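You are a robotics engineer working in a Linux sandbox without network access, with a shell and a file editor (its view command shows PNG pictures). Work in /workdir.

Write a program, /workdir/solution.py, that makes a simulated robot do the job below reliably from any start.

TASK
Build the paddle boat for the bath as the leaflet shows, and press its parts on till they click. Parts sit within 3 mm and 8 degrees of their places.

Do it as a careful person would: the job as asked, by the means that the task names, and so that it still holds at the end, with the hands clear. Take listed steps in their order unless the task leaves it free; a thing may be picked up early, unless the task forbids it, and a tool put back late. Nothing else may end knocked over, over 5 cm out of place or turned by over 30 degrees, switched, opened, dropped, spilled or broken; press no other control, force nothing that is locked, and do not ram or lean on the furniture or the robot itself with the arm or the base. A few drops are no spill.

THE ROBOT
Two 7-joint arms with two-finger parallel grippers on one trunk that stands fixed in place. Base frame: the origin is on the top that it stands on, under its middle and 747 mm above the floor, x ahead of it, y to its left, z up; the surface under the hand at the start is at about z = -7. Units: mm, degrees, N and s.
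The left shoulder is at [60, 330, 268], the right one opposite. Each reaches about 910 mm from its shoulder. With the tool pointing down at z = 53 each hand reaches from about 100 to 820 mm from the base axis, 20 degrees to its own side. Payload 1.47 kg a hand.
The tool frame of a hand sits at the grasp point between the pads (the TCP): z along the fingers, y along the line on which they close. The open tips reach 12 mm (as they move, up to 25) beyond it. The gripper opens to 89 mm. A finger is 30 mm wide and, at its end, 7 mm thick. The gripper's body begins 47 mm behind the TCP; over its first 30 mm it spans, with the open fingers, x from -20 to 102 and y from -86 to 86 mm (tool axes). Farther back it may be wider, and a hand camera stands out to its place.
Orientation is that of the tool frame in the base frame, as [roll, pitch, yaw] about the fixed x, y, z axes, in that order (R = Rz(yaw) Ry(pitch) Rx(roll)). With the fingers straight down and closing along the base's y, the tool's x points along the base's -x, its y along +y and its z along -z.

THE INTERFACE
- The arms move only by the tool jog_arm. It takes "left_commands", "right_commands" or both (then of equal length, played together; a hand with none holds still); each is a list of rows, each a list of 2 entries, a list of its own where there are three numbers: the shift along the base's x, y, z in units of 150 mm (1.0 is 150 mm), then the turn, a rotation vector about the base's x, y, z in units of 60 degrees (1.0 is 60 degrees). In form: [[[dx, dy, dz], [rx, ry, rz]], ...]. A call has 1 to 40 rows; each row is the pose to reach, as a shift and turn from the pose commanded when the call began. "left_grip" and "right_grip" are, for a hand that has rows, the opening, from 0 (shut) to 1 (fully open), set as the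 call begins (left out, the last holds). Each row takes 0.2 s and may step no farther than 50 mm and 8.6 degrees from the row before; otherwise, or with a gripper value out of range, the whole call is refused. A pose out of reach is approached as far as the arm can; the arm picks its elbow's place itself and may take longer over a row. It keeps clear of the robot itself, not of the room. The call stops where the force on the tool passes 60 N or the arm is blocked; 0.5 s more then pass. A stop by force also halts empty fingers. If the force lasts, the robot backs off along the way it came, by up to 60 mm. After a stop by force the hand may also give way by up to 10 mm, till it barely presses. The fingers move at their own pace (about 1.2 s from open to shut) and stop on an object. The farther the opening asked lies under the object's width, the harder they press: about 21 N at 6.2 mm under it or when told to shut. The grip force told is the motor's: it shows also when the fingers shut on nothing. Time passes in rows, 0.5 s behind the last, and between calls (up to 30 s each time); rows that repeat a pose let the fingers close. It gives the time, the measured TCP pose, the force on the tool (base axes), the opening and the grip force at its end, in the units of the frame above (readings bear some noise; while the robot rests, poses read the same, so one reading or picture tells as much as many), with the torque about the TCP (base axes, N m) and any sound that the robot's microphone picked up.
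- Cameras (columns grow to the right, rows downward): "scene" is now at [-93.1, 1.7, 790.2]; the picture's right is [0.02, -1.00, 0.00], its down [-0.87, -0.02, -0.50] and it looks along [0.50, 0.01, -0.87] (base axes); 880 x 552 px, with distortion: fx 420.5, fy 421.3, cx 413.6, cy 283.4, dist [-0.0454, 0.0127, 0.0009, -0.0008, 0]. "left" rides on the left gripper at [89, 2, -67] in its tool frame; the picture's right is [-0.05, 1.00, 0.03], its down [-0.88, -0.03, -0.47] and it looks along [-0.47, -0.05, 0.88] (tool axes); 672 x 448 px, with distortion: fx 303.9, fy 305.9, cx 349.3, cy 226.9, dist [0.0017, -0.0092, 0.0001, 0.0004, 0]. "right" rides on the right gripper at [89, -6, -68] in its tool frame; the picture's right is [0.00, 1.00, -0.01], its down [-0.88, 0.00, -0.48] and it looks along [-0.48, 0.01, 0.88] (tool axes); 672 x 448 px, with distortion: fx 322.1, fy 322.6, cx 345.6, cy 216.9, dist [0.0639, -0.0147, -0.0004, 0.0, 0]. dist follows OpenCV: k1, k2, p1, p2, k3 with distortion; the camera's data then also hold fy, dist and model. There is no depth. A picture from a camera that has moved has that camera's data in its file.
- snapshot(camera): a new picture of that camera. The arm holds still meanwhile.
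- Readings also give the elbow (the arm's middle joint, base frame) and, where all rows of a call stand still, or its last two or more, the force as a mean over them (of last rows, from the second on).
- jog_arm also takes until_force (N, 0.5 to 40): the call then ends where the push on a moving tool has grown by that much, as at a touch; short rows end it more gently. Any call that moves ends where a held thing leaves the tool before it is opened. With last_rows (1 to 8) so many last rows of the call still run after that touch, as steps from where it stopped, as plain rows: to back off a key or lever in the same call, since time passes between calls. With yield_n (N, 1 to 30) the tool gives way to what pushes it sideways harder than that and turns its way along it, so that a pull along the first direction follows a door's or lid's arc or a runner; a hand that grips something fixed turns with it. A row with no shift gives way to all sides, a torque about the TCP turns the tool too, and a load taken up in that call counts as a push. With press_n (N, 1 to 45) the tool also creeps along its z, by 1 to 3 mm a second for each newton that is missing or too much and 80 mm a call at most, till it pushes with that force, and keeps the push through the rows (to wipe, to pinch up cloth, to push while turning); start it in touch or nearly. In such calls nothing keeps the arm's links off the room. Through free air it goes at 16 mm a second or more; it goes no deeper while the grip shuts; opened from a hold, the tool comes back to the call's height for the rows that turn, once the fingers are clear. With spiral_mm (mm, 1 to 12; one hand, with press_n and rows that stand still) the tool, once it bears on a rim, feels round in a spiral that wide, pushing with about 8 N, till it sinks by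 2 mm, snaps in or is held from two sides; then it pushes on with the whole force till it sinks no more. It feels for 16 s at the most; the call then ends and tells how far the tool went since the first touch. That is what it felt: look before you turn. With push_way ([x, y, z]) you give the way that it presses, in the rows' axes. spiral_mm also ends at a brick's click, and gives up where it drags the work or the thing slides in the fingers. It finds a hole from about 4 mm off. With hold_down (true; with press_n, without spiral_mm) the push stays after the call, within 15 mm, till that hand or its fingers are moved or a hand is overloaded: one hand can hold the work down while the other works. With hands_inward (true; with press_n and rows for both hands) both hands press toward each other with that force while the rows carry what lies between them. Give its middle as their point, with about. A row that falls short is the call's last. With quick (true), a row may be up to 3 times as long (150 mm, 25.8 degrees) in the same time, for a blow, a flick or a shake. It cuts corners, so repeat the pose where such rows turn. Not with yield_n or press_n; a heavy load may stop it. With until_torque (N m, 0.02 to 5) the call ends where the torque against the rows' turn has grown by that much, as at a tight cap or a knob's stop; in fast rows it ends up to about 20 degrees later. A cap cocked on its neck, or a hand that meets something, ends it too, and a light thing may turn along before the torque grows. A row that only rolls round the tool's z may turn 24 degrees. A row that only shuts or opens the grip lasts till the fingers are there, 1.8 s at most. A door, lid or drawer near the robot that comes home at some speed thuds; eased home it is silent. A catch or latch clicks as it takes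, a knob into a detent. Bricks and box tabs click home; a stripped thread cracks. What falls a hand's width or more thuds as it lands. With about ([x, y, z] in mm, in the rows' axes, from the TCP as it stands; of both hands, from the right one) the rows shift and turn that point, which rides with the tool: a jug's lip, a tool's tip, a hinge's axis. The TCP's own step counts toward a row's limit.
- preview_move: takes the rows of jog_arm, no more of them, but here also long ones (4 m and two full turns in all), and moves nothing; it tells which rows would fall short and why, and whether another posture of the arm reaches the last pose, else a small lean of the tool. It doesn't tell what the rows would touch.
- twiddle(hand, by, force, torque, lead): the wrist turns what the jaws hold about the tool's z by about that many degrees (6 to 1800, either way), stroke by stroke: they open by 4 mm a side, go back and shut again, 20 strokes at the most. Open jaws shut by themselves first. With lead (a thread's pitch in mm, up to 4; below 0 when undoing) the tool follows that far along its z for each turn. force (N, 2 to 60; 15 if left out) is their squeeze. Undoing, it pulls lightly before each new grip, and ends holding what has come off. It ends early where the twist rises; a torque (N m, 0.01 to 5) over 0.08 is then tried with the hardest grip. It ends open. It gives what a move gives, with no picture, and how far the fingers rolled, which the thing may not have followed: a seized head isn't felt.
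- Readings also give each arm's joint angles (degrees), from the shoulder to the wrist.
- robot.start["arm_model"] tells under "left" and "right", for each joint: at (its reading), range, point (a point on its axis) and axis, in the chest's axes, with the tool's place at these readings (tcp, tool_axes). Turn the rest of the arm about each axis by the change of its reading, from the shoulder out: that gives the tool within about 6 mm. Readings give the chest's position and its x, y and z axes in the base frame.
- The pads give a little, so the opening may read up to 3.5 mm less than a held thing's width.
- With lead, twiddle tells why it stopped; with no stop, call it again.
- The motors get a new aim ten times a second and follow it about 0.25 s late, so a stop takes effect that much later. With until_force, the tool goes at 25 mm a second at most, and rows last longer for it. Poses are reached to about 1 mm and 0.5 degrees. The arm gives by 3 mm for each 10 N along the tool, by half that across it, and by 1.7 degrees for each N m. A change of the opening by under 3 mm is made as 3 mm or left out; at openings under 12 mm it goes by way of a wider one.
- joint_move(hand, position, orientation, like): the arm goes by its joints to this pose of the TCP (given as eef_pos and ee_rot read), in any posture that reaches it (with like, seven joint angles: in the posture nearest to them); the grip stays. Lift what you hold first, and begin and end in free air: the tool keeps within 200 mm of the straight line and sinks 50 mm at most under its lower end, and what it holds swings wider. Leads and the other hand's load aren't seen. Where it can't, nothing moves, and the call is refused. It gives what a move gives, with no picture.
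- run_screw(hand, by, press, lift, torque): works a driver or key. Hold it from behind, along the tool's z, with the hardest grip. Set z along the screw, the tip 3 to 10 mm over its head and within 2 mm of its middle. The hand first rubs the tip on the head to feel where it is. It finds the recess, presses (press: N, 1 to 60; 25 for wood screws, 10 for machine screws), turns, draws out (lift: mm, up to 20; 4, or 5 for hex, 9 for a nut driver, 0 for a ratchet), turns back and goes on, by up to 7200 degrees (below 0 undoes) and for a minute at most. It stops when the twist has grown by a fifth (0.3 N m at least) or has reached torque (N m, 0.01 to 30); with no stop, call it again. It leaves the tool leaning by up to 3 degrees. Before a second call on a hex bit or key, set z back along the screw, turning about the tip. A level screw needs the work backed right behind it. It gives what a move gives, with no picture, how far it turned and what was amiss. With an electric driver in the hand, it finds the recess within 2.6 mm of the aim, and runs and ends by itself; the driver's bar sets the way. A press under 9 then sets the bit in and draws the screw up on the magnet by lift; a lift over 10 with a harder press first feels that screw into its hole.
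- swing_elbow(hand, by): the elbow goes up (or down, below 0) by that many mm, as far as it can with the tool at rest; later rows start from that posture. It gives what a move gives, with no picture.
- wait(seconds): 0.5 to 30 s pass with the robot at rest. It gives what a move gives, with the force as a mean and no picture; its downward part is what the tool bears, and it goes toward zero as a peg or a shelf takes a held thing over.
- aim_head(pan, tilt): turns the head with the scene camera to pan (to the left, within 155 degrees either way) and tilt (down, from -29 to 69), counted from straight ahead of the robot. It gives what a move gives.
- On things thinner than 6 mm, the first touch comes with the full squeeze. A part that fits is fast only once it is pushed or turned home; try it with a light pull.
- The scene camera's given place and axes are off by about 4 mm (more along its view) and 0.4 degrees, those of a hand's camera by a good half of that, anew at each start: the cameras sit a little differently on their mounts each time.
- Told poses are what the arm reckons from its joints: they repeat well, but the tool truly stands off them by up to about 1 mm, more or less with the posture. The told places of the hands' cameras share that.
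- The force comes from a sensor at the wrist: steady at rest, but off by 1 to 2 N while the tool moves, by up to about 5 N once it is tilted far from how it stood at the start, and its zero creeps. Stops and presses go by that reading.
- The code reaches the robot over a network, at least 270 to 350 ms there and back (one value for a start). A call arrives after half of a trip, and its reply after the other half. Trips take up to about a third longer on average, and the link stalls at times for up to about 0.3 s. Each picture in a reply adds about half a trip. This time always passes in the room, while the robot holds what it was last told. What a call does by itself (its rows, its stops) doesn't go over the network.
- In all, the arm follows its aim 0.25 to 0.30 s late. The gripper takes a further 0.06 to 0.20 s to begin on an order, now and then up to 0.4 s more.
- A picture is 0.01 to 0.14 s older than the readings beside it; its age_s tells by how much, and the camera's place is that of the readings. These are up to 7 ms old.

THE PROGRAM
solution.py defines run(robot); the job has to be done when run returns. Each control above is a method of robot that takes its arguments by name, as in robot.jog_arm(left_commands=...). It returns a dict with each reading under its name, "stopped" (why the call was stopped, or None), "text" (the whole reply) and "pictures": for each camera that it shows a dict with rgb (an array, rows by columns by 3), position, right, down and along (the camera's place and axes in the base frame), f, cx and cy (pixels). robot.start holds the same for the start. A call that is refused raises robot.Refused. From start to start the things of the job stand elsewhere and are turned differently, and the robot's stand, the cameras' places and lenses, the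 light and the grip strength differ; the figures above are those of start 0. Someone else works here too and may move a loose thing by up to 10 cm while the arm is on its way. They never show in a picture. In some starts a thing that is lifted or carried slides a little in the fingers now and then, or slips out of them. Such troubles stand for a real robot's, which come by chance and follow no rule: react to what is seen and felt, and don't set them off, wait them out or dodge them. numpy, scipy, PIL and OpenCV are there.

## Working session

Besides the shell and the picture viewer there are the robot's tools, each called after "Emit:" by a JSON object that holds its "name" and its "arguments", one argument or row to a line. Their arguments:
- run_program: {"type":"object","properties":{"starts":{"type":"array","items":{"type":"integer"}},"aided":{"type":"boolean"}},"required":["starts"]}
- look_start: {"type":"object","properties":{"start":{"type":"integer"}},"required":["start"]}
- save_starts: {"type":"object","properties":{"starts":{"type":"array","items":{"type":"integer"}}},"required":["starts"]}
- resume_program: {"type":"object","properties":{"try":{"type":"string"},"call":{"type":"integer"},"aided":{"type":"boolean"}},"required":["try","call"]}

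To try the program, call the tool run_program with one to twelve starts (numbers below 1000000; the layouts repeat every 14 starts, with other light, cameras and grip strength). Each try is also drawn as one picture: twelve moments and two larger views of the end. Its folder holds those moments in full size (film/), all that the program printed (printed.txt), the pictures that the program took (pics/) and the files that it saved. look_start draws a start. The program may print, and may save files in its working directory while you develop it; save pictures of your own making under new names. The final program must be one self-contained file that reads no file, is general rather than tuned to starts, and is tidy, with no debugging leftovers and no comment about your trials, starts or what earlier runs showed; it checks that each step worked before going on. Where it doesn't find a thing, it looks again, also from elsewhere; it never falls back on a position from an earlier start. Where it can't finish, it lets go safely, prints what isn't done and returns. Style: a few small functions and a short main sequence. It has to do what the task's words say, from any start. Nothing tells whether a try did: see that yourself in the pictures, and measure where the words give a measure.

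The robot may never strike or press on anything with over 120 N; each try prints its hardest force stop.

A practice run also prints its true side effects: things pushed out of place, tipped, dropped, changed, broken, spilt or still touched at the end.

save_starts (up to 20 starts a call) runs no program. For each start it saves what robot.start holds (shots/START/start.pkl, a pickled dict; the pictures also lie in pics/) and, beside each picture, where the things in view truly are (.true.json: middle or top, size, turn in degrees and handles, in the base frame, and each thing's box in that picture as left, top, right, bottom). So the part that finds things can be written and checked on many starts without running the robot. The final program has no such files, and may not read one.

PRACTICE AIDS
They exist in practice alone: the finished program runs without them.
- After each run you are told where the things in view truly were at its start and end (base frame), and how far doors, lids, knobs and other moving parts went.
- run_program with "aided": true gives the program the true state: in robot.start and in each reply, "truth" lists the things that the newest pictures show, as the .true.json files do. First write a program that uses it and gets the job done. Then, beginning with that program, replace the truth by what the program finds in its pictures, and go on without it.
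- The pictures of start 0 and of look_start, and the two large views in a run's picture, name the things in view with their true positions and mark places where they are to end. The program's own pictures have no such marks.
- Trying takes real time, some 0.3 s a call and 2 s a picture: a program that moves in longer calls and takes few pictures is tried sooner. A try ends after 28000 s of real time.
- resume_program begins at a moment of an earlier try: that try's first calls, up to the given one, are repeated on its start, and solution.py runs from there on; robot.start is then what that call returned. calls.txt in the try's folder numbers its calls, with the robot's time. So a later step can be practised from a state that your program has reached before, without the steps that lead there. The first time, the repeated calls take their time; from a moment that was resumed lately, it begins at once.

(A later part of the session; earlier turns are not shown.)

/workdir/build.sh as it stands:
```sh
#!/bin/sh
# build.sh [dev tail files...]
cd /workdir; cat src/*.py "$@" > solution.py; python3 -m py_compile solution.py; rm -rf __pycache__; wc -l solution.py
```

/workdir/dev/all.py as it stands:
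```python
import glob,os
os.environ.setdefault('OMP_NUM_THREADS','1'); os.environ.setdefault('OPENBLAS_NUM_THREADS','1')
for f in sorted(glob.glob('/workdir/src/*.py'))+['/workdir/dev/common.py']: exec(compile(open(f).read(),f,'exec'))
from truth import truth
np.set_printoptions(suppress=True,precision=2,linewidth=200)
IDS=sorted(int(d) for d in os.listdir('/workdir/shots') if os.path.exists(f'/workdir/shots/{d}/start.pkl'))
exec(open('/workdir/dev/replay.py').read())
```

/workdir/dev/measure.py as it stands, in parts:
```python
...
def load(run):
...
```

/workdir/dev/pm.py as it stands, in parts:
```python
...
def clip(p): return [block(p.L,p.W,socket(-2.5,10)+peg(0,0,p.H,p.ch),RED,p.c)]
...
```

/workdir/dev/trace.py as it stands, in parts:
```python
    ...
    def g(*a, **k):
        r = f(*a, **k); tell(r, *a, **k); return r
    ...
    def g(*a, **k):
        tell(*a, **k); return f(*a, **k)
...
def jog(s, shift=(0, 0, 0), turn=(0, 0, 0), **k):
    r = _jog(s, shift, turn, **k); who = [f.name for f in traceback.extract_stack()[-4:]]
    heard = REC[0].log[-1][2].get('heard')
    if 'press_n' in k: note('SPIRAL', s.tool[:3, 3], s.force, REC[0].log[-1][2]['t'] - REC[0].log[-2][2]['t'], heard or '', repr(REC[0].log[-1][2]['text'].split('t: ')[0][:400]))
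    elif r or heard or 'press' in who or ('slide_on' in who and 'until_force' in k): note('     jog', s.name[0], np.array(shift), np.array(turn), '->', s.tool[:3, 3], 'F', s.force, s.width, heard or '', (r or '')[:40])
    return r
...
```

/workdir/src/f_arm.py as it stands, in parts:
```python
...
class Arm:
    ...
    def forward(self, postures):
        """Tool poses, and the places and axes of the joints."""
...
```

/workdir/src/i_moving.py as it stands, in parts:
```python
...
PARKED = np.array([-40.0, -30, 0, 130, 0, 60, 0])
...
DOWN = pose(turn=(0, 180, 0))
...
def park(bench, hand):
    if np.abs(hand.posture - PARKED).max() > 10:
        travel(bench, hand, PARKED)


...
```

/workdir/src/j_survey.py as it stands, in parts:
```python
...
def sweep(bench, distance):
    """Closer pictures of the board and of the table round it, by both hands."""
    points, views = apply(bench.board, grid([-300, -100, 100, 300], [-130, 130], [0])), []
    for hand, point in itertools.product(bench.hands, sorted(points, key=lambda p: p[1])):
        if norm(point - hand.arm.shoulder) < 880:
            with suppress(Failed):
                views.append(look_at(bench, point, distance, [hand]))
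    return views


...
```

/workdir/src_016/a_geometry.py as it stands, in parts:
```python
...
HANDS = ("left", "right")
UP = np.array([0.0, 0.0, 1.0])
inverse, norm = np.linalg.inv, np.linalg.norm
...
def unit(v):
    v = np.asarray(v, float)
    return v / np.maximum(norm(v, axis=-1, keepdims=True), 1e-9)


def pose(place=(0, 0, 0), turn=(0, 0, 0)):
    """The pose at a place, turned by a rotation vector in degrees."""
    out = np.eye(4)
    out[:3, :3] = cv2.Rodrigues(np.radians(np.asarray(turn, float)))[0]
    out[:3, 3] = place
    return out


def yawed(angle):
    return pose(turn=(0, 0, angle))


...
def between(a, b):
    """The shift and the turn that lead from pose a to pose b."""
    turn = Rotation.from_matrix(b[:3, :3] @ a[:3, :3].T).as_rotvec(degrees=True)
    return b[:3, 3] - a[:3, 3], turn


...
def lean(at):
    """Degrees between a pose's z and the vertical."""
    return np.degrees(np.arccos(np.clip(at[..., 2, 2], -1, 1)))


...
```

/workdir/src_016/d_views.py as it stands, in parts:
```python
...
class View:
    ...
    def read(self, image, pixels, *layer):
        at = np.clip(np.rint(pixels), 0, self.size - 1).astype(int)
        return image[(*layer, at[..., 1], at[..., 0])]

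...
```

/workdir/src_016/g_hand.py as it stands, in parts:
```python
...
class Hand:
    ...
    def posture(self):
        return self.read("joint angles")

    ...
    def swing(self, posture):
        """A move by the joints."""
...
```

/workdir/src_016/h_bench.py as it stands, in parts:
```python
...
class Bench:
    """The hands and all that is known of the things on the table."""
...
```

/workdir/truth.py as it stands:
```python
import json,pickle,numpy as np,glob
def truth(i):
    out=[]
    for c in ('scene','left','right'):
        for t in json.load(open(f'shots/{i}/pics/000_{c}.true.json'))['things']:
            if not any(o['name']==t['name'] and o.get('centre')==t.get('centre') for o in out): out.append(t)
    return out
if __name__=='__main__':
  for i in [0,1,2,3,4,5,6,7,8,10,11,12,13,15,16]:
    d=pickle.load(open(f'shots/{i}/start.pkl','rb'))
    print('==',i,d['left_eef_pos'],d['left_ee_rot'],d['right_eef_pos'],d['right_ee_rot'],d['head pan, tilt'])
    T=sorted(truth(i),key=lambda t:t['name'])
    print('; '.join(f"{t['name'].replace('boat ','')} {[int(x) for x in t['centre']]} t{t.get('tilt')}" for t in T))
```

Emit:
{"name": "run_program", "arguments": {
  "starts": [0,27,19,25],
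  "aided": true
}}

```text
start 0: the program ran to its end; ended at 671 s after 276 calls; force stops 0; side effects: none; picture: runs/017_start0/film.png
truly, at the start (base frame, mm): boat hull middle [538.0, 41.0, 24.0], turned 6.0 degrees; ballast block middle [341.0, 202.0, 16.0], turned -59.0 degrees; paddle wheel middle [956.0, 172.0, 23.0], turned 23.0 degrees; life ring middle [348.0, 84.0, 6.0], turned 77.0 degrees; boat cabin middle [440.0, -142.0, 14.0], turned -138.0 degrees; axle clip middle [682.0, 171.0, 8.0], turned 159.0 degrees; axle clip middle [727.0, -9.0, 8.0], turned 28.0 degrees; deck vent middle [857.0, 8.0, 10.0], turned -135.0 degrees; deck vent middle [694.0, 100.0, 11.0], turned 111.0 degrees; wheelhouse middle [87.0, 63.0, 10.0], turned -175.0 degrees; smokestack middle [184.0, 64.0, 12.0], turned -68.0 degrees; wheelhouse roof middle [304.0, -184.0, 1.0], turned -11.0 degrees; smokestack crown middle [288.0, 107.0, 8.0], turned -180.0 degrees; duck captain middle [699.0, 227.0, 12.0], turned -111.0 degrees; boat mast middle [761.0, 237.0, 8.0], turned -167.0 degrees; boat flag middle [614.0, 135.0, 8.0], turned -110.0 degrees
truly, at the end (base frame, mm): boat hull middle [511.0, 34.0, 24.0], turned 120.0 degrees; paddle wheel middle [956.0, 170.0, 23.0], turned 22.0 degrees; life ring middle [348.0, 84.0, 6.0], turned 77.0 degrees; boat cabin middle [511.0, 34.0, 59.0], turned 120.0 degrees; axle clip middle [682.0, 171.0, 8.0], turned 159.0 degrees; axle clip middle [727.0, -9.0, 8.0], turned 28.0 degrees; deck vent middle [857.0, 8.0, 10.0], turned -135.0 degrees; deck vent middle [694.0, 100.0, 11.0], turned 111.0 degrees; wheelhouse middle [87.0, 63.0, 10.0], turned -175.0 degrees; smokestack middle [184.0, 64.0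, 12.0], turned -68.0 degrees; wheelhouse roof middle [304.0, -184.0, 1.0], turned -11.0 degrees; smokestack crown middle [288.0, 107.0, 8.0], turned -180.0 degrees; duck captain middle [699.0, 227.0, 12.0], turned -111.0 degrees; boat mast middle [761.0, 237.0, 8.0], turned -167.0 degrees; boat flag middle [614.0, 135.0, 8.0], turned -110.0 degrees; boat leaflet middle [482.0, 377.0, 116.0], turned 10.0 degrees
164 it found no way there; nothing moved
192 it found no way there; nothing moved
218 it found no way there; nothing moved
245 it found no way there; nothing moved
263 no way to take the wheel
274 no way to take the wheel
Stopped: no way to take the wheel. Not fitted: wheel, clip, clip, vent, vent, stack, wheelhouse, ring, crown, roof, duck, mast, flag
wall 1072 cpu 280

start 27: the program ran to its end; ended at 815 s after 374 calls; force stops 0; side effects: none; picture: runs/017_start27/film.png
truly, at the start (base frame, mm): boat hull middle [238.0, 361.0, 24.0], turned -75.0 degrees; ballast block middle [82.0, 588.0, 9.0], turned 13.0 degrees; paddle wheel middle [195.0, 103.0, 29.0], turned -127.0 degrees; life ring middle [441.0, 480.0, 5.0], turned 162.0 degrees; boat cabin middle [210.0, 567.0, 21.0], turned 118.0 degrees; axle clip middle [135.0, 399.0, 0.0], turned -83.0 degrees; axle clip middle [299.0, 80.0, 7.0], turned 159.0 degrees; deck vent middle [326.0, 418.0, 10.0], turned 40.0 degrees; deck vent middle [446.0, 258.0, 10.0], turned -138.0 degrees; wheelhouse middle [126.0, 708.0, 12.0], turned -49.0 degrees; smokestack middle [394.0, 625.0, 12.0], turned 180.0 degrees; wheelhouse roof middle [320.0, 689.0, 7.0], turned 75.0 degrees; smokestack crown middle [158.0, 452.0, 7.0], turned -69.0 degrees; duck captain middle [417.0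, 160.0, 12.0], turned -86.0 degrees; boat mast middle [409.0, 19.0, 5.0], turned -74.0 degrees; boat flag middle [418.0, 354.0, 8.0], turned 150.0 degrees
truly, at the end (base frame, mm): boat hull middle [283.0, 134.0, 24.0], turned 89.0 degrees; paddle wheel middle [281.0, 14.0, 36.0], turned -91.0 degrees; life ring middle [441.0, 480.0, 5.0], turned 162.0 degrees; boat cabin middle [283.0, 134.0, 59.0], turned 89.0 degrees; axle clip middle [135.0, 399.0, 0.0], turned -83.0 degrees; axle clip middle [244.0, 14.0, 50.0], turned 91.0 degrees; deck vent middle [326.0, 418.0, 10.0], turned 40.0 degrees; deck vent middle [446.0, 258.0, 10.0], turned -138.0 degrees; smokestack middle [394.0, 625.0, 12.0], turned 180.0 degrees; smokestack crown middle [158.0, 452.0, 7.0], turned -69.0 degrees; duck captain middle [417.0, 160.0, 12.0], turned -86.0 degrees; boat mast middle [409.0, 19.0, 5.0], turned -74.0 degrees; boat flag middle [418.0, 354.0, 8.0], turned 150.0 degrees; boat leaflet middle [589.0, 370.0, 119.0], turned -86.0 degrees; bath boat board middle [316.0, 370.0, -4.0], turned -87.0 degrees
288 it found no way there; nothing moved
303 something is in the way
321 something is in the way
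336 it found no way there; nothing moved
351 something is in the way
369 something is in the way
Stopped: something is in the way. Not fitted: clip, vent, vent, stack, wheelhouse, ring, crown, roof, duck, mast, flag
wall 1135 cpu 191

start 19: the program ran to its end; ended at 2355 s after 1062 calls; force stops 0; side effects: none; picture: runs/017_start19/film.png
truly, at the start (base frame, mm): boat hull middle [263.0, 388.0, 28.0], turned 75.0 degrees; ballast block middle [505.0, 452.0, 21.0], turned -43.0 degrees; paddle wheel middle [253.0, 157.0, 33.0], turned -1.0 degrees; boat cabin middle [419.0, 440.0, 25.0], turned -82.0 degrees; axle clip middle [366.0, 30.0, 12.0], turned 38.0 degrees; axle clip middle [183.0, 70.0, 12.0], turned 101.0 degrees; deck vent middle [110.0, 202.0, 9.0], turned 108.0 degrees; deck vent middle [403.0, 311.0, 15.0], turned -60.0 degrees; wheelhouse middle [233.0, 771.0, 14.0], turned -64.0 degrees; smokestack middle [407.0, 662.0, 17.0], turned -50.0 degrees; wheelhouse roof middle [476.0, 602.0, 12.0], turned 150.0 degrees; smokestack crown middle [268.0, 572.0, 12.0], turned 55.0 degrees; duck captain middle [434.0, 135.0, 17.0], turned 33.0 degrees; boat mast middle [331.0, 170.0, 13.0], turned 44.0 degrees; bath boat board middle [357.0, 350.0, 1.0], turned -94.0 degrees; teal pajama top middle [298.0, -226.0, 20.0], its own corners (two of the hem, then the upper outer ends) [[318.0, -277.0, 1.0], [293.0, -221.0, 0.0], [362.0, -198.0, -1.0], [180.0, -261.0, 0.0]], the middle of its top edge [266.0, -178.0, 0.0], 22% lying open
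truly, at the end (base frame, mm): boat hull middle [373.0, 114.0, 28.0], turned 73.0 degrees; paddle wheel middle [339.0, 4.0, 40.0], turned 73.0 degrees; life ring middle [368.0, 94.0, 81.0], turned -99.0 degrees; boat cabin middle [373.0, 114.0, 62.0], turned 73.0 degrees; axle clip middle [373.0, -6.0, 54.0], turned -106.0 degrees; axle clip middle [307.0, 14.0, 54.0], turned -107.0 degrees; deck vent middle [377.0, 48.0, 59.0], turned -27.0 degrees; deck vent middle [333.0, 61.0, 59.0], turned -52.0 degrees; wheelhouse middle [380.0, 136.0, 91.0], turned -107.0 degrees; smokestack middle [367.0, 94.0, 99.0], turned -1.0 degrees; wheelhouse roof middle [380.0, 136.0, 109.0], turned 73.0 degrees; smokestack crown middle [367.0, 94.0, 124.0], turned -32.0 degrees; duck captain middle [393.0, 179.0, 65.0], turned 74.0 degrees; boat mast middle [404.0, 216.0, 83.0], turned -96.0 degrees; boat flag middle [370.0, 528.0, 10.0], turned 128.0 degrees; bath boat board middle [357.0, 350.0, 1.0], turned -94.0 degrees
710 it found no way there; nothing moved
738 the flag has slid in the fingers
824 the flag can't be brought within reach
903 the flag can't be brought within reach
981 the flag can't be brought within reach
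1061 the flag can't be brought within reach
Stopped: the flag can't be brought within reach. Not fitted: flag
wall 2797 cpu 519

start 25: the program ran to its end; ended at 695 s after 300 calls; force stops 0; side effects: none; picture: runs/017_start25/film.png
truly, at the start (base frame, mm): boat hull middle [247.0, 390.0, 30.0], turned -87.0 degrees; ballast block middle [182.0, 616.0, 22.0], turned 131.0 degrees; paddle wheel middle [327.0, 207.0, 34.0], turned -85.0 degrees; life ring middle [158.0, 441.0, 12.0], turned 64.0 degrees; boat cabin middle [345.0, 596.0, 27.0], turned -142.0 degrees; axle clip middle [166.0, 343.0, 14.0], turned 53.0 degrees; axle clip middle [167.0, 219.0, 14.0], turned 33.0 degrees; deck vent middle [420.0, 140.0, 17.0], turned -18.0 degrees; deck vent middle [483.0, 216.0, 16.0], turned 29.0 degrees; wheelhouse middle [282.0, 705.0, 23.0], turned 56.0 degrees; smokestack middle [360.0, 727.0, 18.0], turned 89.0 degrees; wheelhouse roof middle [124.0, 670.0, 11.0], turned 19.0 degrees; smokestack crown middle [450.0, 433.0, 14.0], turned -17.0 degrees; duck captain middle [333.0, 370.0, 18.0], turned 12.0 degrees; boat mast middle [425.0, 93.0, 15.0], turned -26.0 degrees; boat flag middle [384.0, 333.0, 14.0], turned 115.0 degrees
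truly, at the end (base frame, mm): boat hull middle [307.0, 158.0, 30.0], turned 61.0 degrees; paddle wheel middle [250.0, 58.0, 41.0], turned 60.0 degrees; life ring middle [158.0, 441.0, 12.0], turned 64.0 degrees; boat cabin middle [307.0, 158.0, 64.0], turned 61.0 degrees; axle clip middle [166.0, 343.0, 14.0], turned 53.0 degrees; axle clip middle [167.0, 219.0, 14.0], turned 33.0 degrees; deck vent middle [420.0, 140.0, 17.0], turned -18.0 degrees; deck vent middle [483.0, 216.0, 16.0], turned 29.0 degrees; smokestack middle [360.0, 727.0, 18.0], turned 89.0 degrees; wheelhouse roof middle [124.0, 670.0, 11.0], turned 19.0 degrees; smokestack crown middle [450.0, 433.0, 14.0], turned -17.0 degrees; duck captain middle [333.0, 370.0, 18.0], turned 12.0 degrees; boat mast middle [425.0, 93.0, 15.0], turned -26.0 degrees; boat flag middle [384.0, 333.0, 14.0], turned 115.0 degrees; boat leaflet middle [592.0, 410.0, 138.0], turned -87.0 degrees; bath boat board middle [320.0, 394.0, 3.0], turned -87.0 degrees
79 something is in the way
224 something is in the way
241 something is in the way
258 something is in the way
272 it found no way there; nothing moved
285 something is in the way
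299 it found no way there; nothing moved
Stopped: it found no way there; nothing moved. Not fitted: clip, clip, vent, vent, stack, wheelhouse, ring, crown, roof, duck, mast, flag
wall 1069 cpu 285
```

```bash
cd /workdir; python3 dev/digest.py 017_start0 017_start27 017_start25 017_start19; cat > dev/refusals.py <<'E'
exec(open('dev/all.py').read())
for run in sys.argv[1:]:
    s,log=pickle.load(open(f'runs/{run}/log.pkl','rb'))
    cur=dict(s)
    for k,(n,a,r) in enumerate(log):
        if isinstance(r,str):
            if n=='joint_move':
                h=a['hand']; o=[x for x in HANDS if x!=h][0]
                print(run,k+1,h,'from',np.array(cur[h+'_joint angles']).round(),np.round(cur[h+'_eef_pos']),cur[h+'_gripper_width'],'to',np.array(a['like']).round(),np.array(a['position']).round())
        elif n!='snapshot': cur.update(r)
E
python3 dev/refusals.py 017_start0 017_start27 017_start25 017_start19
```

```text
== 017_start0
64 hull l6 10/10 level[-0.   0.8 -0. ]
99 ballast r11 0/0 | (-0.4,0.3)z0.5 seen0.79
125 cabin l5 0/0 | (0.4,-0.3)z1.4 snap8N z-0.1
153 wheel l162 61/61 !!it found no way there; nothing moved 
182 wheel l173 61/61 !!it found no way there; nothing moved 
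208 wheel l184 61/61 !!it found no way there; nothing moved 
234 wheel l171 61/61 !!it found no way there; nothing moved  !!no way to take the wheel  !!no way to take the wheel 
== 017_start27
70 wheel l20 10/10
90 clip r22 0/0
107 hull r13 10/10 level[0.1 0.2 0.2]
145 ballast l19 10/10 | (0.7,-0.6)z0.5 seen0.73
170 cabin l12 0/0 | (0.3,-0.2)z5.1 @[0.  2.1 0.8] HOME snap29N [ 0.3 -0.4 -1.3]
208 wheel l8 0/0 | (0.4,0.3)z1.0 seen0.68
231 clip r19 0/0 | (0.2,-0.1)z5.5 @[ 0.8 -1.4  1.7] HOME snap41N [ 0.1 -0.9 -2.6]
287 clip l68 40/40 !!it found no way there; nothing moved 
299 clip l69 40/40 !!something is in the way 
317 clip l79 40/40 !!something is in the way 
335 clip l86 40/40 !!it found no way there; nothing moved 
347 clip l70 40/40 !!something is in the way 
365 clip l78 30/30 !!something is in the way 
== 017_start25
69 wheel l19 10/10 STOP !!something is in the way  STOP
95 wheel l24 10/10
110 hull l17 30/30 level[-0.5 -0.2  0.4]
145 ballast l15 0/0 | (0.3,0.1)z-0.5 seen0.70
169 cabin l7 0/0 | (0.7,0.0)z0.9 snap3N z-0.5
195 wheel l9 0/0 | (-0.5,0.2)z-0.2 seen0.65
220 clip l64 40/40 !!something is in the way 
237 clip l72 40/40 !!something is in the way 
254 clip l64 40/40 !!something is in the way 
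271 clip l71 40/40 !!it found no way there; nothing moved 
281 clip l65 40/40 !!something is in the way 
298 clip l66 40/40 !!it found no way there; nothing moved 
== 017_start19
67 clip r38 10/10
88 duck l171 2/2
111 mast l56 35/60
126 hull r8 10/10 STOP level[-0.2  0.4  0.6]
165 ballast l11 0/0 | (-0.1,0.2)z0.5 seen0.77
188 cabin l5 0/0 | (0.8,-0.2)z2.1 HOME snap52N [ 0.4 -0.1 -1.3]
226 wheel r7 0/0 | (-0.8,0.0)z-0.6 seen0.69
251 clip r20 0/0 | (-0.3,0.2)z0.5*
289 clip r14 10/10
308 clip r22 0/0 | (-0.2,-0.3)z0.5*
344 vent l30 43/40
363 vent l13 0/0 | (0.0,-0.4)z2.1 HOME snap17N [ 0.4 -0.5 -1.6]
398 vent l50 24/60
418 vent l14 0/0 | (0.3,0.2)z1.4 snap13N z0.1
445 stack l30 51/40
463 stack l6 0/0 | (-0.3,-0.2)z0.6*
487 wheelhouse l6 0/0 | (0.5,0.1)z1.7 snap11N z0.4
515 ring l37 0/0 | (0.3,-0.1)z0.8 seen0.82
539 crown l15 0/0 | (0.6,-0.4)z2.6 HOME snap47N [-0.1 -0.4 -1.9] snap2N [-0.3 -0.1 -1.4]
580 roof l13 0/0 | (0.2,-0.7)z4.8 @[-0.9 -0.3  0.8]*
605 duck l115 28/70
624 duck l11 0/0 | (0.2,-0.2)z1.9 HOME snap28N [ 0.1  0.  -1.4]
662 mast l6 0/0 | (0.4,-0.1)z0.9 HOME snap26N [ 0.2  0.4 -1.5]
699 flag l134 30/30 !!it found no way there; nothing moved 
729 flag l174 40/40 !!the flag has slid in the fingers  STOP
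756 flag l176 32/32
774 flag l311 1/1
792 flag l448 3/3
810 flag l601 2/2 !!the flag can't be brought within reach 
835 flag l152 13/13
852 flag l311 17/17
870 flag l446 7/7
888 flag l607 4/4 !!the flag can't be brought within reach 
913 flag l147 3/3
931 flag l316 14/14
949 flag l455 7/7
967 flag l596 4/4 !!the flag can't be brought within reach 
992 flag l154 9/9
1010 flag l317 4/4
1028 flag l450 12/12
1046 flag l618 32/32 STOP !!the flag can't be brought within reach 
017_start0 164 left from [ 50.  42. -21.  42.   2.  85.  32.] [609. -80. 354.] 8.4 to [ 42.  63.   0.  50.  30. 120. 128.] [344. -94. 113.]
017_start0 192 left from [ 29.  73. -33.  37.  15.  49.   0.] [851. 130. 108.] 8.4 to [ 31.  64. -23.  28.  18.  91.  45.] [698.  42. 175.]
017_start0 218 left from [ 35.  65. -34.  43.  13.  48.  -3.] [839.  91. 177.] 8.4 to [ 40.  49. -23.  38.  12.  91.  39.] [650. -10. 293.]
017_start0 245 left from [ 50.  43. -22.  42.   5.  86.  31.] [606. -87. 348.] 8.4 to [ 42.  64.   0.  48.  30. 121. 129.] [344. -96. 114.]
017_start27 288 left from [-53. -56.   1. 167.   2.  80.   7.] [166. 457. 171.] 88.7 to [-77. -28.   0. 167.  13.  79.  13.] [133. 417. 106.]
017_start27 336 left from [-53. -56.   1. 167.   2.  80.   7.] [166. 457. 171.] 88.7 to [-77. -28.   0. 167.  13.  79.  13.] [133. 417. 106.]
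017_start25 272 left from [ 11. -53.   0. 167.  -2.  76.  -8.] [232. 304. 164.] 88.9 to [ 20. -29.  -0. 166. -11.  82. -12.] [173. 338. 117.]
017_start25 299 left from [ 11. -53.   0. 167.  -2.  76.  -8.] [232. 303. 163.] 88.9 to [ 20. -29.  -0. 166. -11.  82. -12.] [173. 338. 117.]
017_start19 710 left from [-32. -20. -11. 160. -78.  13.  11.] [370. 575. 152.] 25.0 to [ -30.  -11.  -14.  155. -125.  -18.   94.] [373. 456. 115.]
```

```bash
cd /workdir && cat > dev/t47.py <<'E'
exec(open('dev/all.py').read())
import glob
rows=[]
for f in sorted(glob.glob('runs/01[1-9]*/log.pkl')):
    try: s,log=pickle.load(open(f,'rb'))
    except Exception as e: continue
    for c,p in s['pictures'].items(): p['rgb']=np.zeros((448,672,3),np.uint8)
    if 'left' not in s['pictures']: continue
    b=Bench(types.SimpleNamespace(start=s)); cur=b.hands[0].readings
    for k,(n,a,r) in enumerate(log):
        if n=='joint_move':
            h=b.hands[HANDS.index(a['hand'])]
            Q=np.linspace(h.posture,a['like'],21); T=h.arm.forward(Q)[0]; P=T[:,:3,3]
            dip=min(P[0,2],P[-1,2])-P[:,2].min(); dev=norm(np.cross(P-P[0],unit(P[-1]-P[0])),axis=1).max()
            ln=lean(-T)
            rows.append((round(dip,1),round(dev),f[5:-8],k+1,isinstance(r,str),h.width,ln[[0,-1]].round(),round(ln.min()),round(ln.max()),P[[0,-1],2].round(), None if isinstance(r,str) else (round(r['t']-cur['t'],1),round(np.abs(np.array(r[h.name+'_joint angles'])-a['like']).max()))))
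        if n!='snapshot' and not isinstance(r,str): cur.update(r)
for r in sorted(rows,key=lambda r:-r[0])[:25]: print(*r)
print()
for r in rows:
    if r[4]: print(*r)
print(len(rows))
E
python3 dev/t47.py; python3 - <<'E'
import pickle, numpy as np
for run,cs in (('017_start27',(302,303,320,321,351,369)),('017_start25',(78,79,80,81,224,241,258,285))):
    s,log=pickle.load(open(f'/workdir/runs/{run}/log.pkl','rb'))
    for c in cs:
        n,a,r=log[c-1]
        if n!='jog_arm': continue
        print(run,c,np.round(np.array(a['left_commands'][-1])*[[150],[60]],1).tolist(),r['left_eef_pos'],r['left_joint angles'],r['left_wrist_force'],r['stopped'],[(k,v) for k,v in r.items() if not k.startswith(('left_','right_','chest','head','pictures','truth','text','stopped','t','wall','left joints'))])
E
```

```text
29.3 66 014_start4 56 False 88.9 [28. 48.] 18 48 [195. 173.] (4.2, 3)
25.5 60 015_start16 194 False 25.2 [30. 30.] 6 30 [115. 115.] (4.5, 3)
23.6 35 017_start19 446 False 89.0 [10. 51.] 9 51 [111. 113.] (5.4, 1)
21.8 27 016_start34 379 False 22.8 [35. 50.] 33 50 [112. 112.] (4.2, 3)
19.0 72 015_start16 51 False 88.7 [28. 28.] 12 28 [203. 204.] (4.5, 3)
19.0 26 015_start27 37 False 88.7 [28. 28.] 13 28 [202. 202.] (6.7, 2)
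18.9 73 011_start2 53 False 88.8 [28. 28.] 13 28 [198. 198.] (4.4, 3)
18.6 23 011_start2 275 False 88.8 [10. 45.] 7 45 [116. 112.] (4.6, 1)
18.1 19 017_start19 48 False 89.0 [28. 28.] 16 28 [203. 203.] (5.0, 4)
18.0 21 011_start1 30 False 88.9 [28. 28.] 15 28 [204. 204.] (4.1, 3)
18.0 21 012_start1 30 False 88.9 [28. 28.] 15 28 [204. 204.] (4.1, 3)
18.0 21 013_start1 30 False 88.9 [28. 28.] 15 28 [204. 204.] (4.1, 3)
18.0 21 014_start1 30 False 88.9 [28. 28.] 15 28 [205. 205.] (4.9, 0)
17.7 19 016_start19 48 False 89.0 [28. 28.] 16 28 [201. 202.] (5.1, 0)
16.0 17 014_start1 48 False 88.9 [28. 28.] 18 28 [206. 206.] (4.6, 0)
15.8 17 011_start1 48 False 88.9 [28. 28.] 18 28 [206. 206.] (3.8, 0)
15.8 17 012_start1 48 False 88.9 [28. 28.] 18 28 [206. 206.] (3.8, 0)
15.8 17 013_start1 48 False 88.9 [28. 28.] 18 28 [206. 206.] (3.8, 0)
14.9 19 014_start1 752 False 88.4 [10. 40.] 1 40 [117. 111.] (11.2, 3)
14.9 22 017_start0 227 False 88.3 [16. 28.] 2 28 [164. 150.] (2.1, 0)
14.8 27 011_start1 106 False 88.9 [10. 45.] 10 45 [114. 114.] (4.7, 28)
14.4 22 017_start0 174 False 88.3 [16. 28.] 2 28 [165. 150.] (2.2, 0)
14.4 22 017_start0 255 False 88.8 [16. 28.] 3 28 [165. 150.] (2.0, 1)
13.7 17 014_start4 72 False 88.9 [ 8. 43.] 5 43 [121. 108.] (7.9, 2)
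13.3 15 014_start1 34 False 88.9 [28. 28.] 20 28 [204. 205.] (3.7, 1)

1.4 4 015_start16 309 True 20.3 [54. 30.] 30 54 [110. 116.] None
0.0 2 016_start34 571 True 88.8 [10. 10.] 9 10 [110. 112.] None
0.0 1 016_start34 582 True 88.8 [10. 10.] 9 10 [111. 114.] None
0.0 1 016_start34 593 True 88.8 [10. 10.] 9 10 [111. 116.] None
0.0 1 016_start34 604 True 88.8 [10. 10.] 9 10 [111. 114.] None
0.0 1 016_start34 615 True 88.8 [10. 10.] 9 10 [111. 117.] None
0.0 1 016_start34 626 True 88.8 [10. 10.] 9 10 [110. 115.] None
0.0 47 017_start0 164 True 8.4 [17. 61.] 4 61 [355. 113.] None
0.0 9 017_start0 192 True 8.4 [31.  3.] 3 31 [108. 175.] None
0.0 13 017_start0 218 True 8.4 [34.  7.] 7 34 [178. 293.] None
0.0 46 017_start0 245 True 8.4 [15. 61.] 3 61 [348. 114.] None
0.0 27 017_start19 710 True 25.0 [38. 30.] 30 38 [152. 115.] None
0.0 6 017_start25 272 True 88.9 [10. 40.] 10 40 [163. 117.] None
0.0 6 017_start25 299 True 88.9 [10. 40.] 10 40 [164. 117.] None
0.0 7 017_start27 288 True 88.7 [10. 40.] 10 40 [171. 106.] None
0.0 7 017_start27 336 True 88.7 [10. 40.] 10 40 [171. 106.] None
1975
017_start27 302 [[0.0, 0.0, 0.0], [0.0, 0.0, 0.0]] [147.1, 400.8, 105.4] [-20.5, -25.1, -0.4, 165.2, -8.9, 79.3, -9.0] [0.1, -0.8, 0.0] None []
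017_start27 303 [[-1.1, -0.3, -74.5], [0.2, -0.1, -0.0]] [147.1, 400.7, 104.2] [-20.5, -24.8, -0.5, 165.2, -9.0, 79.1, -9.0] [0.0, -1.0, 0.1] None [('left hand out of reach, approached as far as the arm can', "row 1 (row 1: the arm would meet the robot's body; short by 3.0 mm and 0.0 degrees)")]
017_start27 320 [[0.0, 0.0, 0.0], [0.0, 0.0, 0.0]] [147.4, 400.2, 105.6] [-20.4, -25.4, -0.3, 165.3, -8.8, 79.4, -8.9] [0.1, -1.1, 0.5] None []
017_start27 321 [[-1.3, 0.1, -74.7], [0.1, 0.1, -0.2]] [147.1, 400.3, 104.3] [-20.4, -25.1, -0.3, 165.3, -8.9, 79.1, -8.8] [0.0, -1.2, 0.2] None [('left hand out of reach, approached as far as the arm can', "row 1 (row 1: the arm would meet the robot's body; short by 3.0 mm and 0.0 degrees)")]
017_start27 351 [[-0.9, -0.1, -75.0], [0.1, -0.1, -0.2]] [147.5, 400.5, 104.0] [-20.4, -24.7, -0.4, 165.2, -9.0, 79.0, -8.7] [0.0, -0.7, 0.2] None [('left hand out of reach, approached as far as the arm can', "row 1 (row 1: the arm would meet the robot's body; short by 3.0 mm and 0.0 degrees)")]
017_start27 369 [[-1.5, -0.2, -75.1], [0.0, 0.0, -0.2]] [145.3, 400.5, 104.1] [-22.9, -40.0, -0.3, 171.9, -8.2, 77.2, -12.0] [0.2, -0.7, 0.1] None [('left hand out of reach, approached as far as the arm can', "row 1 (row 1: the arm would meet the robot's body; short by 4.0 mm and 0.0 degrees)")]
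017_start25 79 [[-7.4, -4.7, -78.6], [4.9, -9.6, 0.9]] [373.1, 484.5, 74.6] [-25.4, -6.3, -1.0, 153.0, 0.8, 33.2, 3.4] [0.2, 0.0, 0.5] stopped in row 16 (left hand): the force on the tool changed by as much as was asked; the commanded pose now lies on the row's line, as far along as the tool got []
017_start25 80 [[0.0, 0.0, 68.6], [0.0, 0.0, 0.0]] [372.3, 484.1, 143.9] [-25.4, -16.7, -1.2, 149.0, 0.3, 47.6, 3.8] [-0.4, 0.2, 0.3] None []
017_start25 224 [[0.8, 0.3, -75.0], [0.0, 0.2, 0.0]] [174.9, 354.8, 100.2] [-35.2, -24.7, 0.2, 166.0, 11.8, 77.4, 11.2] [-0.9, 0.5, -0.4] None [('left hand out of reach, approached as far as the arm can', "row 5 (row 5: the arm would meet the robot's body; short by 7.0 mm and 0.0 degrees)")]
017_start25 241 [[0.8, 0.0, -75.5], [-0.0, 0.1, 0.1]] [174.9, 355.0, 99.6] [-35.2, -24.6, 0.1, 166.0, 11.7, 77.4, 11.2] [-0.8, 0.2, 0.3] None [('left hand out of reach, approached as far as the arm can', "row 5 (row 5: the arm would meet the robot's body; short by 7.0 mm and 0.0 degrees)")]
017_start25 258 [[0.5, 0.2, -75.5], [-0.1, -0.1, 0.0]] [175.2, 354.9, 101.1] [-34.9, -24.6, 0.0, 165.8, 11.7, 77.7, 11.5] [-1.0, 0.6, 0.0] None [('left hand out of reach, approached as far as the arm can', "row 5 (row 5: the arm would meet the robot's body; short by 8.0 mm and 0.0 degrees)")]
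017_start25 285 [[0.8, 0.8, -75.4], [0.0, 0.1, 0.0]] [175.2, 354.6, 100.0] [-35.0, -24.4, 0.1, 165.9, 11.9, 77.4, 11.3] [-0.9, -0.2, 0.6] None [('left hand out of reach, approached as far as the arm can', "row 5 (row 5: the arm would meet the robot's body; short by 7.0 mm and 0.0 degrees)")]
```

```bash
cd /workdir && cat > dev/t48.py <<'E'
exec(open('dev/all.py').read())
import glob
rows=[]
for f in sorted(glob.glob('runs/01[1-9]*/log.pkl')):
    try: s,log=pickle.load(open(f,'rb'))
    except Exception as e: continue
    for c,p in s['pictures'].items(): p['rgb']=np.zeros((448,672,3),np.uint8)
    if 'left' not in s['pictures']: continue
    b=Bench(types.SimpleNamespace(start=s)); cur=b.hands[0].readings
    for k,(n,a,r) in enumerate(log):
        if n=='joint_move':
            h=b.hands[HANDS.index(a['hand'])]
            Q=np.linspace(h.posture,a['like'],21); T=h.arm.forward(Q)[0]; g=T[:,2,:3]
            ang=lambda a,b:np.degrees(np.arccos(np.clip(a@b,-1,1)))
            d0,d1=ang(g,g[0]),ang(g,g[-1])
            if 3<h.width<80: rows.append((round(np.minimum(d0,d1).max()),round((d0+d1).max()-d0[-1]),round(d0[-1]),f[5:-8],k+1,'REFUSED' if isinstance(r,str) else '',h.width,h.posture.round(),np.round(a['like']), None if isinstance(r,str) else (round(r['t']-cur['t'],1),round(np.abs(np.array(r[h.name+'_joint angles'])-a['like']).max()))))
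            elif not isinstance(r,str) and np.abs(np.array(r[h.name+'_joint angles'])-a['like']).max()>12: print(f[5:-8],k+1,np.round(a['like']),np.round(r[h.name+'_joint angles']))
        if n!='snapshot' and not isinstance(r,str): cur.update(r)
for r in sorted(rows,key=lambda r:-r[0])[:22]: print(*r)
print()
for r in rows:
    if r[5] or r[3]=='017_start0' and r[6]<10: print(*r)
print(len(rows))
E
python3 dev/t48.py
```

```text
011_start1 106 [ 59.  -1.  -0. 145. -50.  63. 141.] [ 31.  -1.  28. 145. -50.  62. 141.]
011_start2 28 [  54.    2.    0.  121.   33.   59. -104.] [  34.    2.   20.  122.   32.   59. -104.]
014_start1 82 [   8.    3.    0.  134.   31.   58. -132.] [  -4.    3.   13.  134.   31.   58. -132.]
014_start1 84 [ 17.  -1.   0. 136.   8.  53.  32.] [  3.  -1.  15. 136.   8.  53.  32.]
015_start16 708 [ 62.  -0.  -2. 137. -21.  79.  79.] [ 49.  -0.  11. 136. -21.  79.  79.]
015_start27 83 [  25.   -3.    0.  141.   30.   58. -134.] [  11.   -3.   14.  141.   30.   59. -135.]
015_start27 85 [ 42.  -3.   0. 137.   5.  55.  19.] [ 29.  -3.  13. 137.   5.  55.  18.]
015_start27 308 [-32.  -3.  -0. 138.  -3.  55. -11.] [-19.  -3. -13. 138.  -3.  55. -10.]
016_start19 28 [ 24.   0.   0. 125.  35.  53. -97.] [ 11.   0.  13. 125.  35.  53. -97.]
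016_start19 30 [  23.   -1.    0.  131.   31.   89. -148.] [  11.   -1.   12.  131.   31.   89. -148.]
016_start34 509 [ 2. -3. -1. 86.  4. 84. 70.] [ 15.  -4. -13.  86.   3.  84.  71.]
017_start19 28 [ 24.   0.   0. 125.  35.  53. -97.] [ 12.   0.  12. 125.  35.  53. -97.]
017_start19 187 [ -8.   1.  -0. 136. -10.  50. -41.] [  6.   1. -14. 136.  -9.  50. -41.]
017_start19 606 [-50.   1.   0. 138.  34.  55.  50.] [-29.   1. -21. 138.  34.  55.  49.]
017_start19 834 [-18.  -2.  -0. 139.  -4.  53. -15.] [ -3.  -2. -14. 139.  -4.  53. -15.]
017_start19 912 [-21.  -1.  -0. 138.  -0.  54.  -1.] [ -8.  -1. -13. 137.  -1.  54.  -1.]
017_start19 989 [-17.   4.  -0. 133. -26.  63. 139.] [ -4.   4. -13. 133. -26.  62. 139.]
017_start19 991 [-27.   3.  -0. 132.  -6.  53. -23.] [-14.   3. -12. 132.  -5.  53. -23.]
017_start27 89 [ 45.  -2.   0. 136.   1.  56.   4.] [ 29.  -2.  16. 136.   2.  55.   4.]
017_start27 207 [-36.  -0.   0. 134.   1.  56.   3.] [-17.  -0. -19. 134.   1.  56.   3.]
63 31 99 015_start16 715  23.2 [ 77.  20.   1. 132. -43.  89. 159.] [ 44.   7.  -0. 129.  -3.  74.  -4.] (4.8, 2)
58 26 89 014_start1 420  25.2 [-40.  34.  -3.  91.   3.  95.   1.] [ -61.   22.    1.  113.   43.   78. -142.] (4.5, 1)
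58 30 89 014_start4 391  24.7 [ 54.   8.   1. 132.  32.  69.  34.] [  47.   17.    0.  124.   37.   79. -150.] (5.1, 3)
58 29 91 017_start19 453  24.3 [ -67.   27.    2.  108.   45.   77. -139.] [-28.  20.   0. 112.  19.  84.  23.] (4.7, 1)
57 29 87 015_start16 829  35.7 [ 35.  36.  -4.  99. -74.  31. 106.] [ 49.  -4.  -0. 135. -56.  44. -77.] (5.4, 2)
57 30 90 016_start34 518  23.7 [15. 34.  1. 91. 26. 86. 34.] [   9.   40.    0.   87.   35.   91. -143.] (5.0, 2)
55 30 84 015_start16 309 REFUSED 20.3 [  18.   60.    6.   59.   55.   66. -109.] [29. 54.  1. 60. 32. 66. 84.] None
54 28 83 017_start19 353  22.7 [ -19.  -16.   -1.  160.   64.   48. -130.] [-28.  15.   0. 121.  26.  78.  28.] (4.5, 3)
53 22 85 011_start1 112  23.7 [ 31.  -1.  28. 146. -50.  62. 140.] [  5.  27.   0. 101.   3.  92.   3.] (4.2, 0)
51 20 85 016_start34 379  22.8 [ 39.  42.   1.  76. -21.  91. -31.] [  13.   44.    0.   80.   32.   96. -145.] (4.2, 3)
44 5 85 014_start4 658  12.5 [36. 51.  1. 69. 47. 45. 21.] [  30.   65.    4.   57.   83.   54. -115.] (3.7, 3)
43 4 83 017_start19 614  25.6 [-43.  27. -10. 108.  36.  83. -50.] [ -56.   52.    1.   77.   37.  111. -150.] (3.0, 1)
40 3 80 015_start16 653  23.2 [ 76.  19.   2. 132. -43.  89. 160.] [ 65.  18.   1. 115. -36.  83.  48.] (3.4, 1)
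40 3 80 015_start16 693  23.2 [ 66.  18.   0. 115. -36.  82.  47.] [ 77.  19.  -0. 132. -43.  89. 159.] (3.3, 0)
37 20 57 017_start0 164 REFUSED 8.4 [ 50.  42. -21.  42.   2.  85.  32.] [ 42.  63.   0.  50.  30. 120. 128.] None
37 19 58 017_start0 245 REFUSED 8.4 [ 50.  43. -22.  42.   5.  86.  31.] [ 42.  64.   0.  48.  30. 121. 129.] None
33 17 50 017_start25 119  27.6 [ -39.  -28.   -1.  161.   25.   68. -141.] [  9. -34.  -0. 146.  -2.  87.  -3.] (4.0, 0)
33 17 50 017_start25 120  27.6 [  9. -34.  -0. 146.  -2.  87.  -4.] [ 57. -20.  -0. 156. -30.  62. 136.] (3.8, 3)
32 3 62 014_start1 376  24.4 [  8.  11.   1. 114.  21.  84. -66.] [ -37.   46.    1.   80.   39.  101. -144.] (2.7, 2)
32 1 64 014_start1 645  26.5 [ 10.  29.  -1. 100.  13.  91. -92.] [ -30.   39.    1.  100.   46.   98. -150.] (2.2, 1)
32 3 61 014_start4 555  25.5 [ 41.  17.   4. 125.  31.  76. -81.] [ 64.  21.  -0. 110.  -6.  79.  -9.] (2.4, 3)
31 1 61 014_start4 554  25.5 [  22.   13.    4.  141.   68.   73. -154.] [ 43.  17.   2. 125.  31.  76. -81.] (2.6, 2)

55 30 84 015_start16 309 REFUSED 20.3 [  18.   60.    6.   59.   55.   66. -109.] [29. 54.  1. 60. 32. 66. 84.] None
19 1 38 017_start0 162  8.4 [ 28.  81. -45.  48.  13.   7. -44.] [ 40.  61. -34.  45.   8.  46.  -6.] (2.4, 1)
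13 1 25 017_start0 163  8.4 [ 39.  61. -33.  46.   7.  46.  -6.] [ 51.  41. -22.  43.   3.  85.  31.] (2.2, 2)
37 20 57 017_start0 164 REFUSED 8.4 [ 50.  42. -21.  42.   2.  85.  32.] [ 42.  63.   0.  50.  30. 120. 128.] None
12 1 24 017_start0 166  8.4 [ 50.  42. -21.  42.   2.  86.  32.] [ 40.  62. -34.  45.  10.  46.  -8.] (2.2, 1)
19 1 39 017_start0 167  8.4 [ 39.  62. -33.  45.   8.  46.  -7.] [ 29.  82. -47.  48.  17.   7. -47.] (2.8, 3)
23 1 44 017_start0 191  8.4 [ 29.  81. -46.  49.  14.   6. -45.] [ 30.  73. -34.  38.  16.  48.   0.] (3.0, 2)
15 2 29 017_start0 192 REFUSED 8.4 [ 29.  73. -33.  37.  15.  49.   0.] [ 31.  64. -23.  28.  18.  91.  45.] None
22 1 44 017_start0 194  8.4 [ 29.  72. -33.  37.  15.  50.   0.] [ 29.  82. -47.  48.  18.   6. -47.] (2.9, 5)
21 1 42 017_start0 217  8.4 [ 29.  81. -46.  48.  13.   7. -44.] [ 35.  65. -34.  43.  13.  49.  -3.] (2.7, 0)
15 2 28 017_start0 218 REFUSED 8.4 [ 35.  65. -34.  43.  13.  48.  -3.] [ 40.  49. -23.  38.  12.  91.  39.] None
21 1 42 017_start0 220  8.4 [ 35.  65. -34.  43.  13.  48.  -3.] [ 29.  82. -47.  48.  17.   7. -47.] (2.4, 5)
19 1 39 017_start0 243  8.4 [ 28.  81. -45.  48.  14.   6. -46.] [ 39.  62. -34.  45.  10.  45.  -8.] (3.2, 3)
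13 1 26 017_start0 244  8.4 [ 40.  62. -37.  46.  13.  45.  -9.] [ 51.  42. -22.  42.   5.  85.  31.] (2.3, 1)
37 19 58 017_start0 245 REFUSED 8.4 [ 50.  43. -22.  42.   5.  86.  31.] [ 42.  64.   0.  48.  30. 121. 129.] None
13 1 26 017_start0 247  8.4 [ 50.  42. -22.  42.   5.  85.  32.] [ 39.  62. -34.  45.  12.  46.  -8.] (2.4, 2)
20 1 40 017_start0 248  8.4 [ 39.  62. -32.  45.   9.  46.  -7.] [ 28.  82. -47.  47.  18.   7. -48.] (2.1, 3)
23 4 42 017_start19 710 REFUSED 25.0 [-32. -20. -11. 160. -78.  13.  11.] [ -30.  -11.  -14.  155. -125.  -18.   94.] None
300
```

```bash
cd /workdir && cat > dev/tail_probe.py <<'E'
import pickle
np.set_printoptions(suppress=True, precision=1, linewidth=200)
def run(robot):
    b = Bench(robot); L, R = b.hands; out = []
    for h in b.hands: h.jog(UP * 40)
    park(b, R); park(b, L)
    def preview(h, tools):
        rows = [[(v / k).tolist() for v, k in zip(between(h.tool, t), (150, 60))] for t in tools]
        try: return robot.preview_move(**{h.name + '_commands': rows})['text']
        except robot.Refused as e: return 'REFUSED ' + str(e)
    def tool(place, az, ln, roll): return pose(place) @ yawed(az) @ pose(turn=(0, ln, 0)) @ yawed(180) @ DOWN @ yawed(roll)
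    S = L.arm.shoulder * [1, 1, 0]
    for roll in (0, 45, 90, 150):
        L.swing(np.array([0., -30, 0, 140, 0, 70, roll]))
        for opening in (30, 88.8):
            L.jog(opening=opening)
            for az in (0, 50) if opening == 30 else (0,):
                for ln in (0, 20, 35, 50, 65):
                    for z in (10, 50, 100):
                        out.append(('own', roll, opening, az, ln, z, preview(L, [tool(S + [260, 0, z], az, ln, roll), tool(S + [60, 0, z], az, ln, roll)])))
    L.swing(PARKED)
    R.swing(np.array([20., -30, 0, 130, 0, 60, 0])); R.swing(np.array([60., 10, 0, 95, 0, 45, 0]))
    for roll in (0, 90):
        R.swing(np.array([60., 10, 0, 95, 0, 45, roll]))
        for opening in (30, 88.8):
            R.jog(opening=opening)
            for az in (0, -45, -90):
                for ln in (0, 25, 50) if az == 0 else (25, 50):
                    for z in (10, 50, 100):
                        d = np.array([0.866, -0.5, 0])
                        out.append(('other', roll, opening, az, ln, z, preview(R, [tool(S + 260 * d + UP * z, az - 30, ln, roll), tool(S + 60 * d + UP * z, az - 30, ln, roll)])))
    R.swing(np.array([20., -30, 0, 130, 0, 60, 0])); R.swing(PARKED)
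    pickle.dump(out, open('probe.pkl', 'wb'))
    def go(q):
        try: L.swing(np.array(q, float)); print('ok', q, L.posture)
        except Failed as e: print('no', q, e)
    for q in ([20, -30, 0, 130, 0, 60, 0], [40, 10, -10, 90, 0, 60, 0], [51, 41, -22, 43, 3, 85, 31], [42, 63, 0, 50, 30, 120, 128], [46, 52, -11, 46, 16, 102, 80], [42, 63, 0, 50, 30, 120, 128], [51, 41, -22, 43, 3, 85, 31], [40, 49, -23, 38, 12, 91, 39], [35, 65, -34, 43, 13, 49, -3], [40, 49, -23, 38, 12, 91, 39], [31, 64, -23, 28, 18, 91, 45]): go(q)
E
./build.sh dev/tail_probe.py
```

```text
1817 solution.py
```

Emit:
{"name": "run_program", "arguments": {
  "starts": [0],
  "aided": true
}}

```text
start 0: the program ran to its end; ended at 180 s after 304 calls; force stops 0; side effects: none; picture: runs/018_start0/film.png
truly, at the start (base frame, mm): boat hull middle [538.0, 41.0, 24.0], turned 6.0 degrees; ballast block middle [341.0, 202.0, 16.0], turned -59.0 degrees; paddle wheel middle [956.0, 172.0, 23.0], turned 23.0 degrees; life ring middle [348.0, 84.0, 6.0], turned 77.0 degrees; boat cabin middle [440.0, -142.0, 14.0], turned -138.0 degrees; axle clip middle [682.0, 171.0, 8.0], turned 159.0 degrees; axle clip middle [727.0, -9.0, 8.0], turned 28.0 degrees; deck vent middle [857.0, 8.0, 10.0], turned -135.0 degrees; deck vent middle [694.0, 100.0, 11.0], turned 111.0 degrees; wheelhouse middle [87.0, 63.0, 10.0], turned -175.0 degrees; smokestack middle [184.0, 64.0, 12.0], turned -68.0 degrees; wheelhouse roof middle [304.0, -184.0, 1.0], turned -11.0 degrees; smokestack crown middle [288.0, 107.0, 8.0], turned -180.0 degrees; duck captain middle [699.0, 227.0, 12.0], turned -111.0 degrees; boat mast middle [761.0, 237.0, 8.0], turned -167.0 degrees; boat flag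 middle [614.0, 135.0, 8.0], turned -110.0 degrees
truly, at the end (base frame, mm): boat hull middle [538.0, 41.0, 24.0], turned 6.0 degrees; ballast block middle [341.0, 202.0, 16.0], turned -59.0 degrees; paddle wheel middle [956.0, 172.0, 23.0], turned 23.0 degrees; life ring middle [348.0, 84.0, 6.0], turned 77.0 degrees; boat cabin middle [440.0, -142.0, 14.0], turned -138.0 degrees; axle clip middle [682.0, 171.0, 8.0], turned 159.0 degrees; axle clip middle [727.0, -9.0, 8.0], turned 28.0 degrees; deck vent middle [857.0, 8.0, 10.0], turned -135.0 degrees; deck vent middle [694.0, 100.0, 11.0], turned 111.0 degrees; wheelhouse middle [87.0, 63.0, 10.0], turned -175.0 degrees; smokestack middle [184.0, 64.0, 12.0], turned -68.0 degrees; wheelhouse roof middle [304.0, -184.0, 1.0], turned -11.0 degrees; smokestack crown middle [288.0, 107.0, 8.0], turned -180.0 degrees; duck captain middle [699.0, 227.0, 12.0], turned -111.0 degrees; boat mast middle [761.0, 237.0, 8.0], turned -167.0 degrees; boat flag middle [614.0, 135.0, 8.0], turned -110.0 degrees
ok [20, -30, 0, 130, 0, 60, 0] [ 19.6 -29.8   0.5 129.8   0.   60.2   0. ]
ok [40, 10, -10, 90, 0, 60, 0] [33.8 10.3 -3.  89.4 -1.6 60.5  1.1]
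ok [51, 41, -22, 43, 3, 85, 31] [ 49.9  41.  -19.5  42.6   1.2  85.2  31.6]
ok [42, 63, 0, 50, 30, 120, 128] [ 43.1  62.7  -2.3  50.3  31.4 120.3 127.2]
ok [46, 52, -11, 46, 16, 102, 80] [ 45.4  52.5  -9.9  45.   15.4 102.5  80.2]
ok [42, 63, 0, 50, 30, 120, 128] [ 42.   62.9   0.2  50.   29.9 119.9 128. ]
ok [51, 41, -22, 43, 3, 85, 31] [ 50.3  41.1 -20.7  42.5   2.1  85.3  31.4]
ok [40, 49, -23, 38, 12, 91, 39] [ 38.7  49.2 -19.7  37.2   9.5  91.3  39.6]
ok [35, 65, -34, 43, 13, 49, -3] [ 34.4  64.9 -32.6  42.7  11.3  49.   -2.2]
ok [40, 49, -23, 38, 12, 91, 39] [ 40.7  49.2 -24.7  38.1  13.2  90.8  38.7]
ok [31, 64, -23, 28, 18, 91, 45] [ 30.7  64.2 -21.9  27.5  16.9  91.2  45.5]
```

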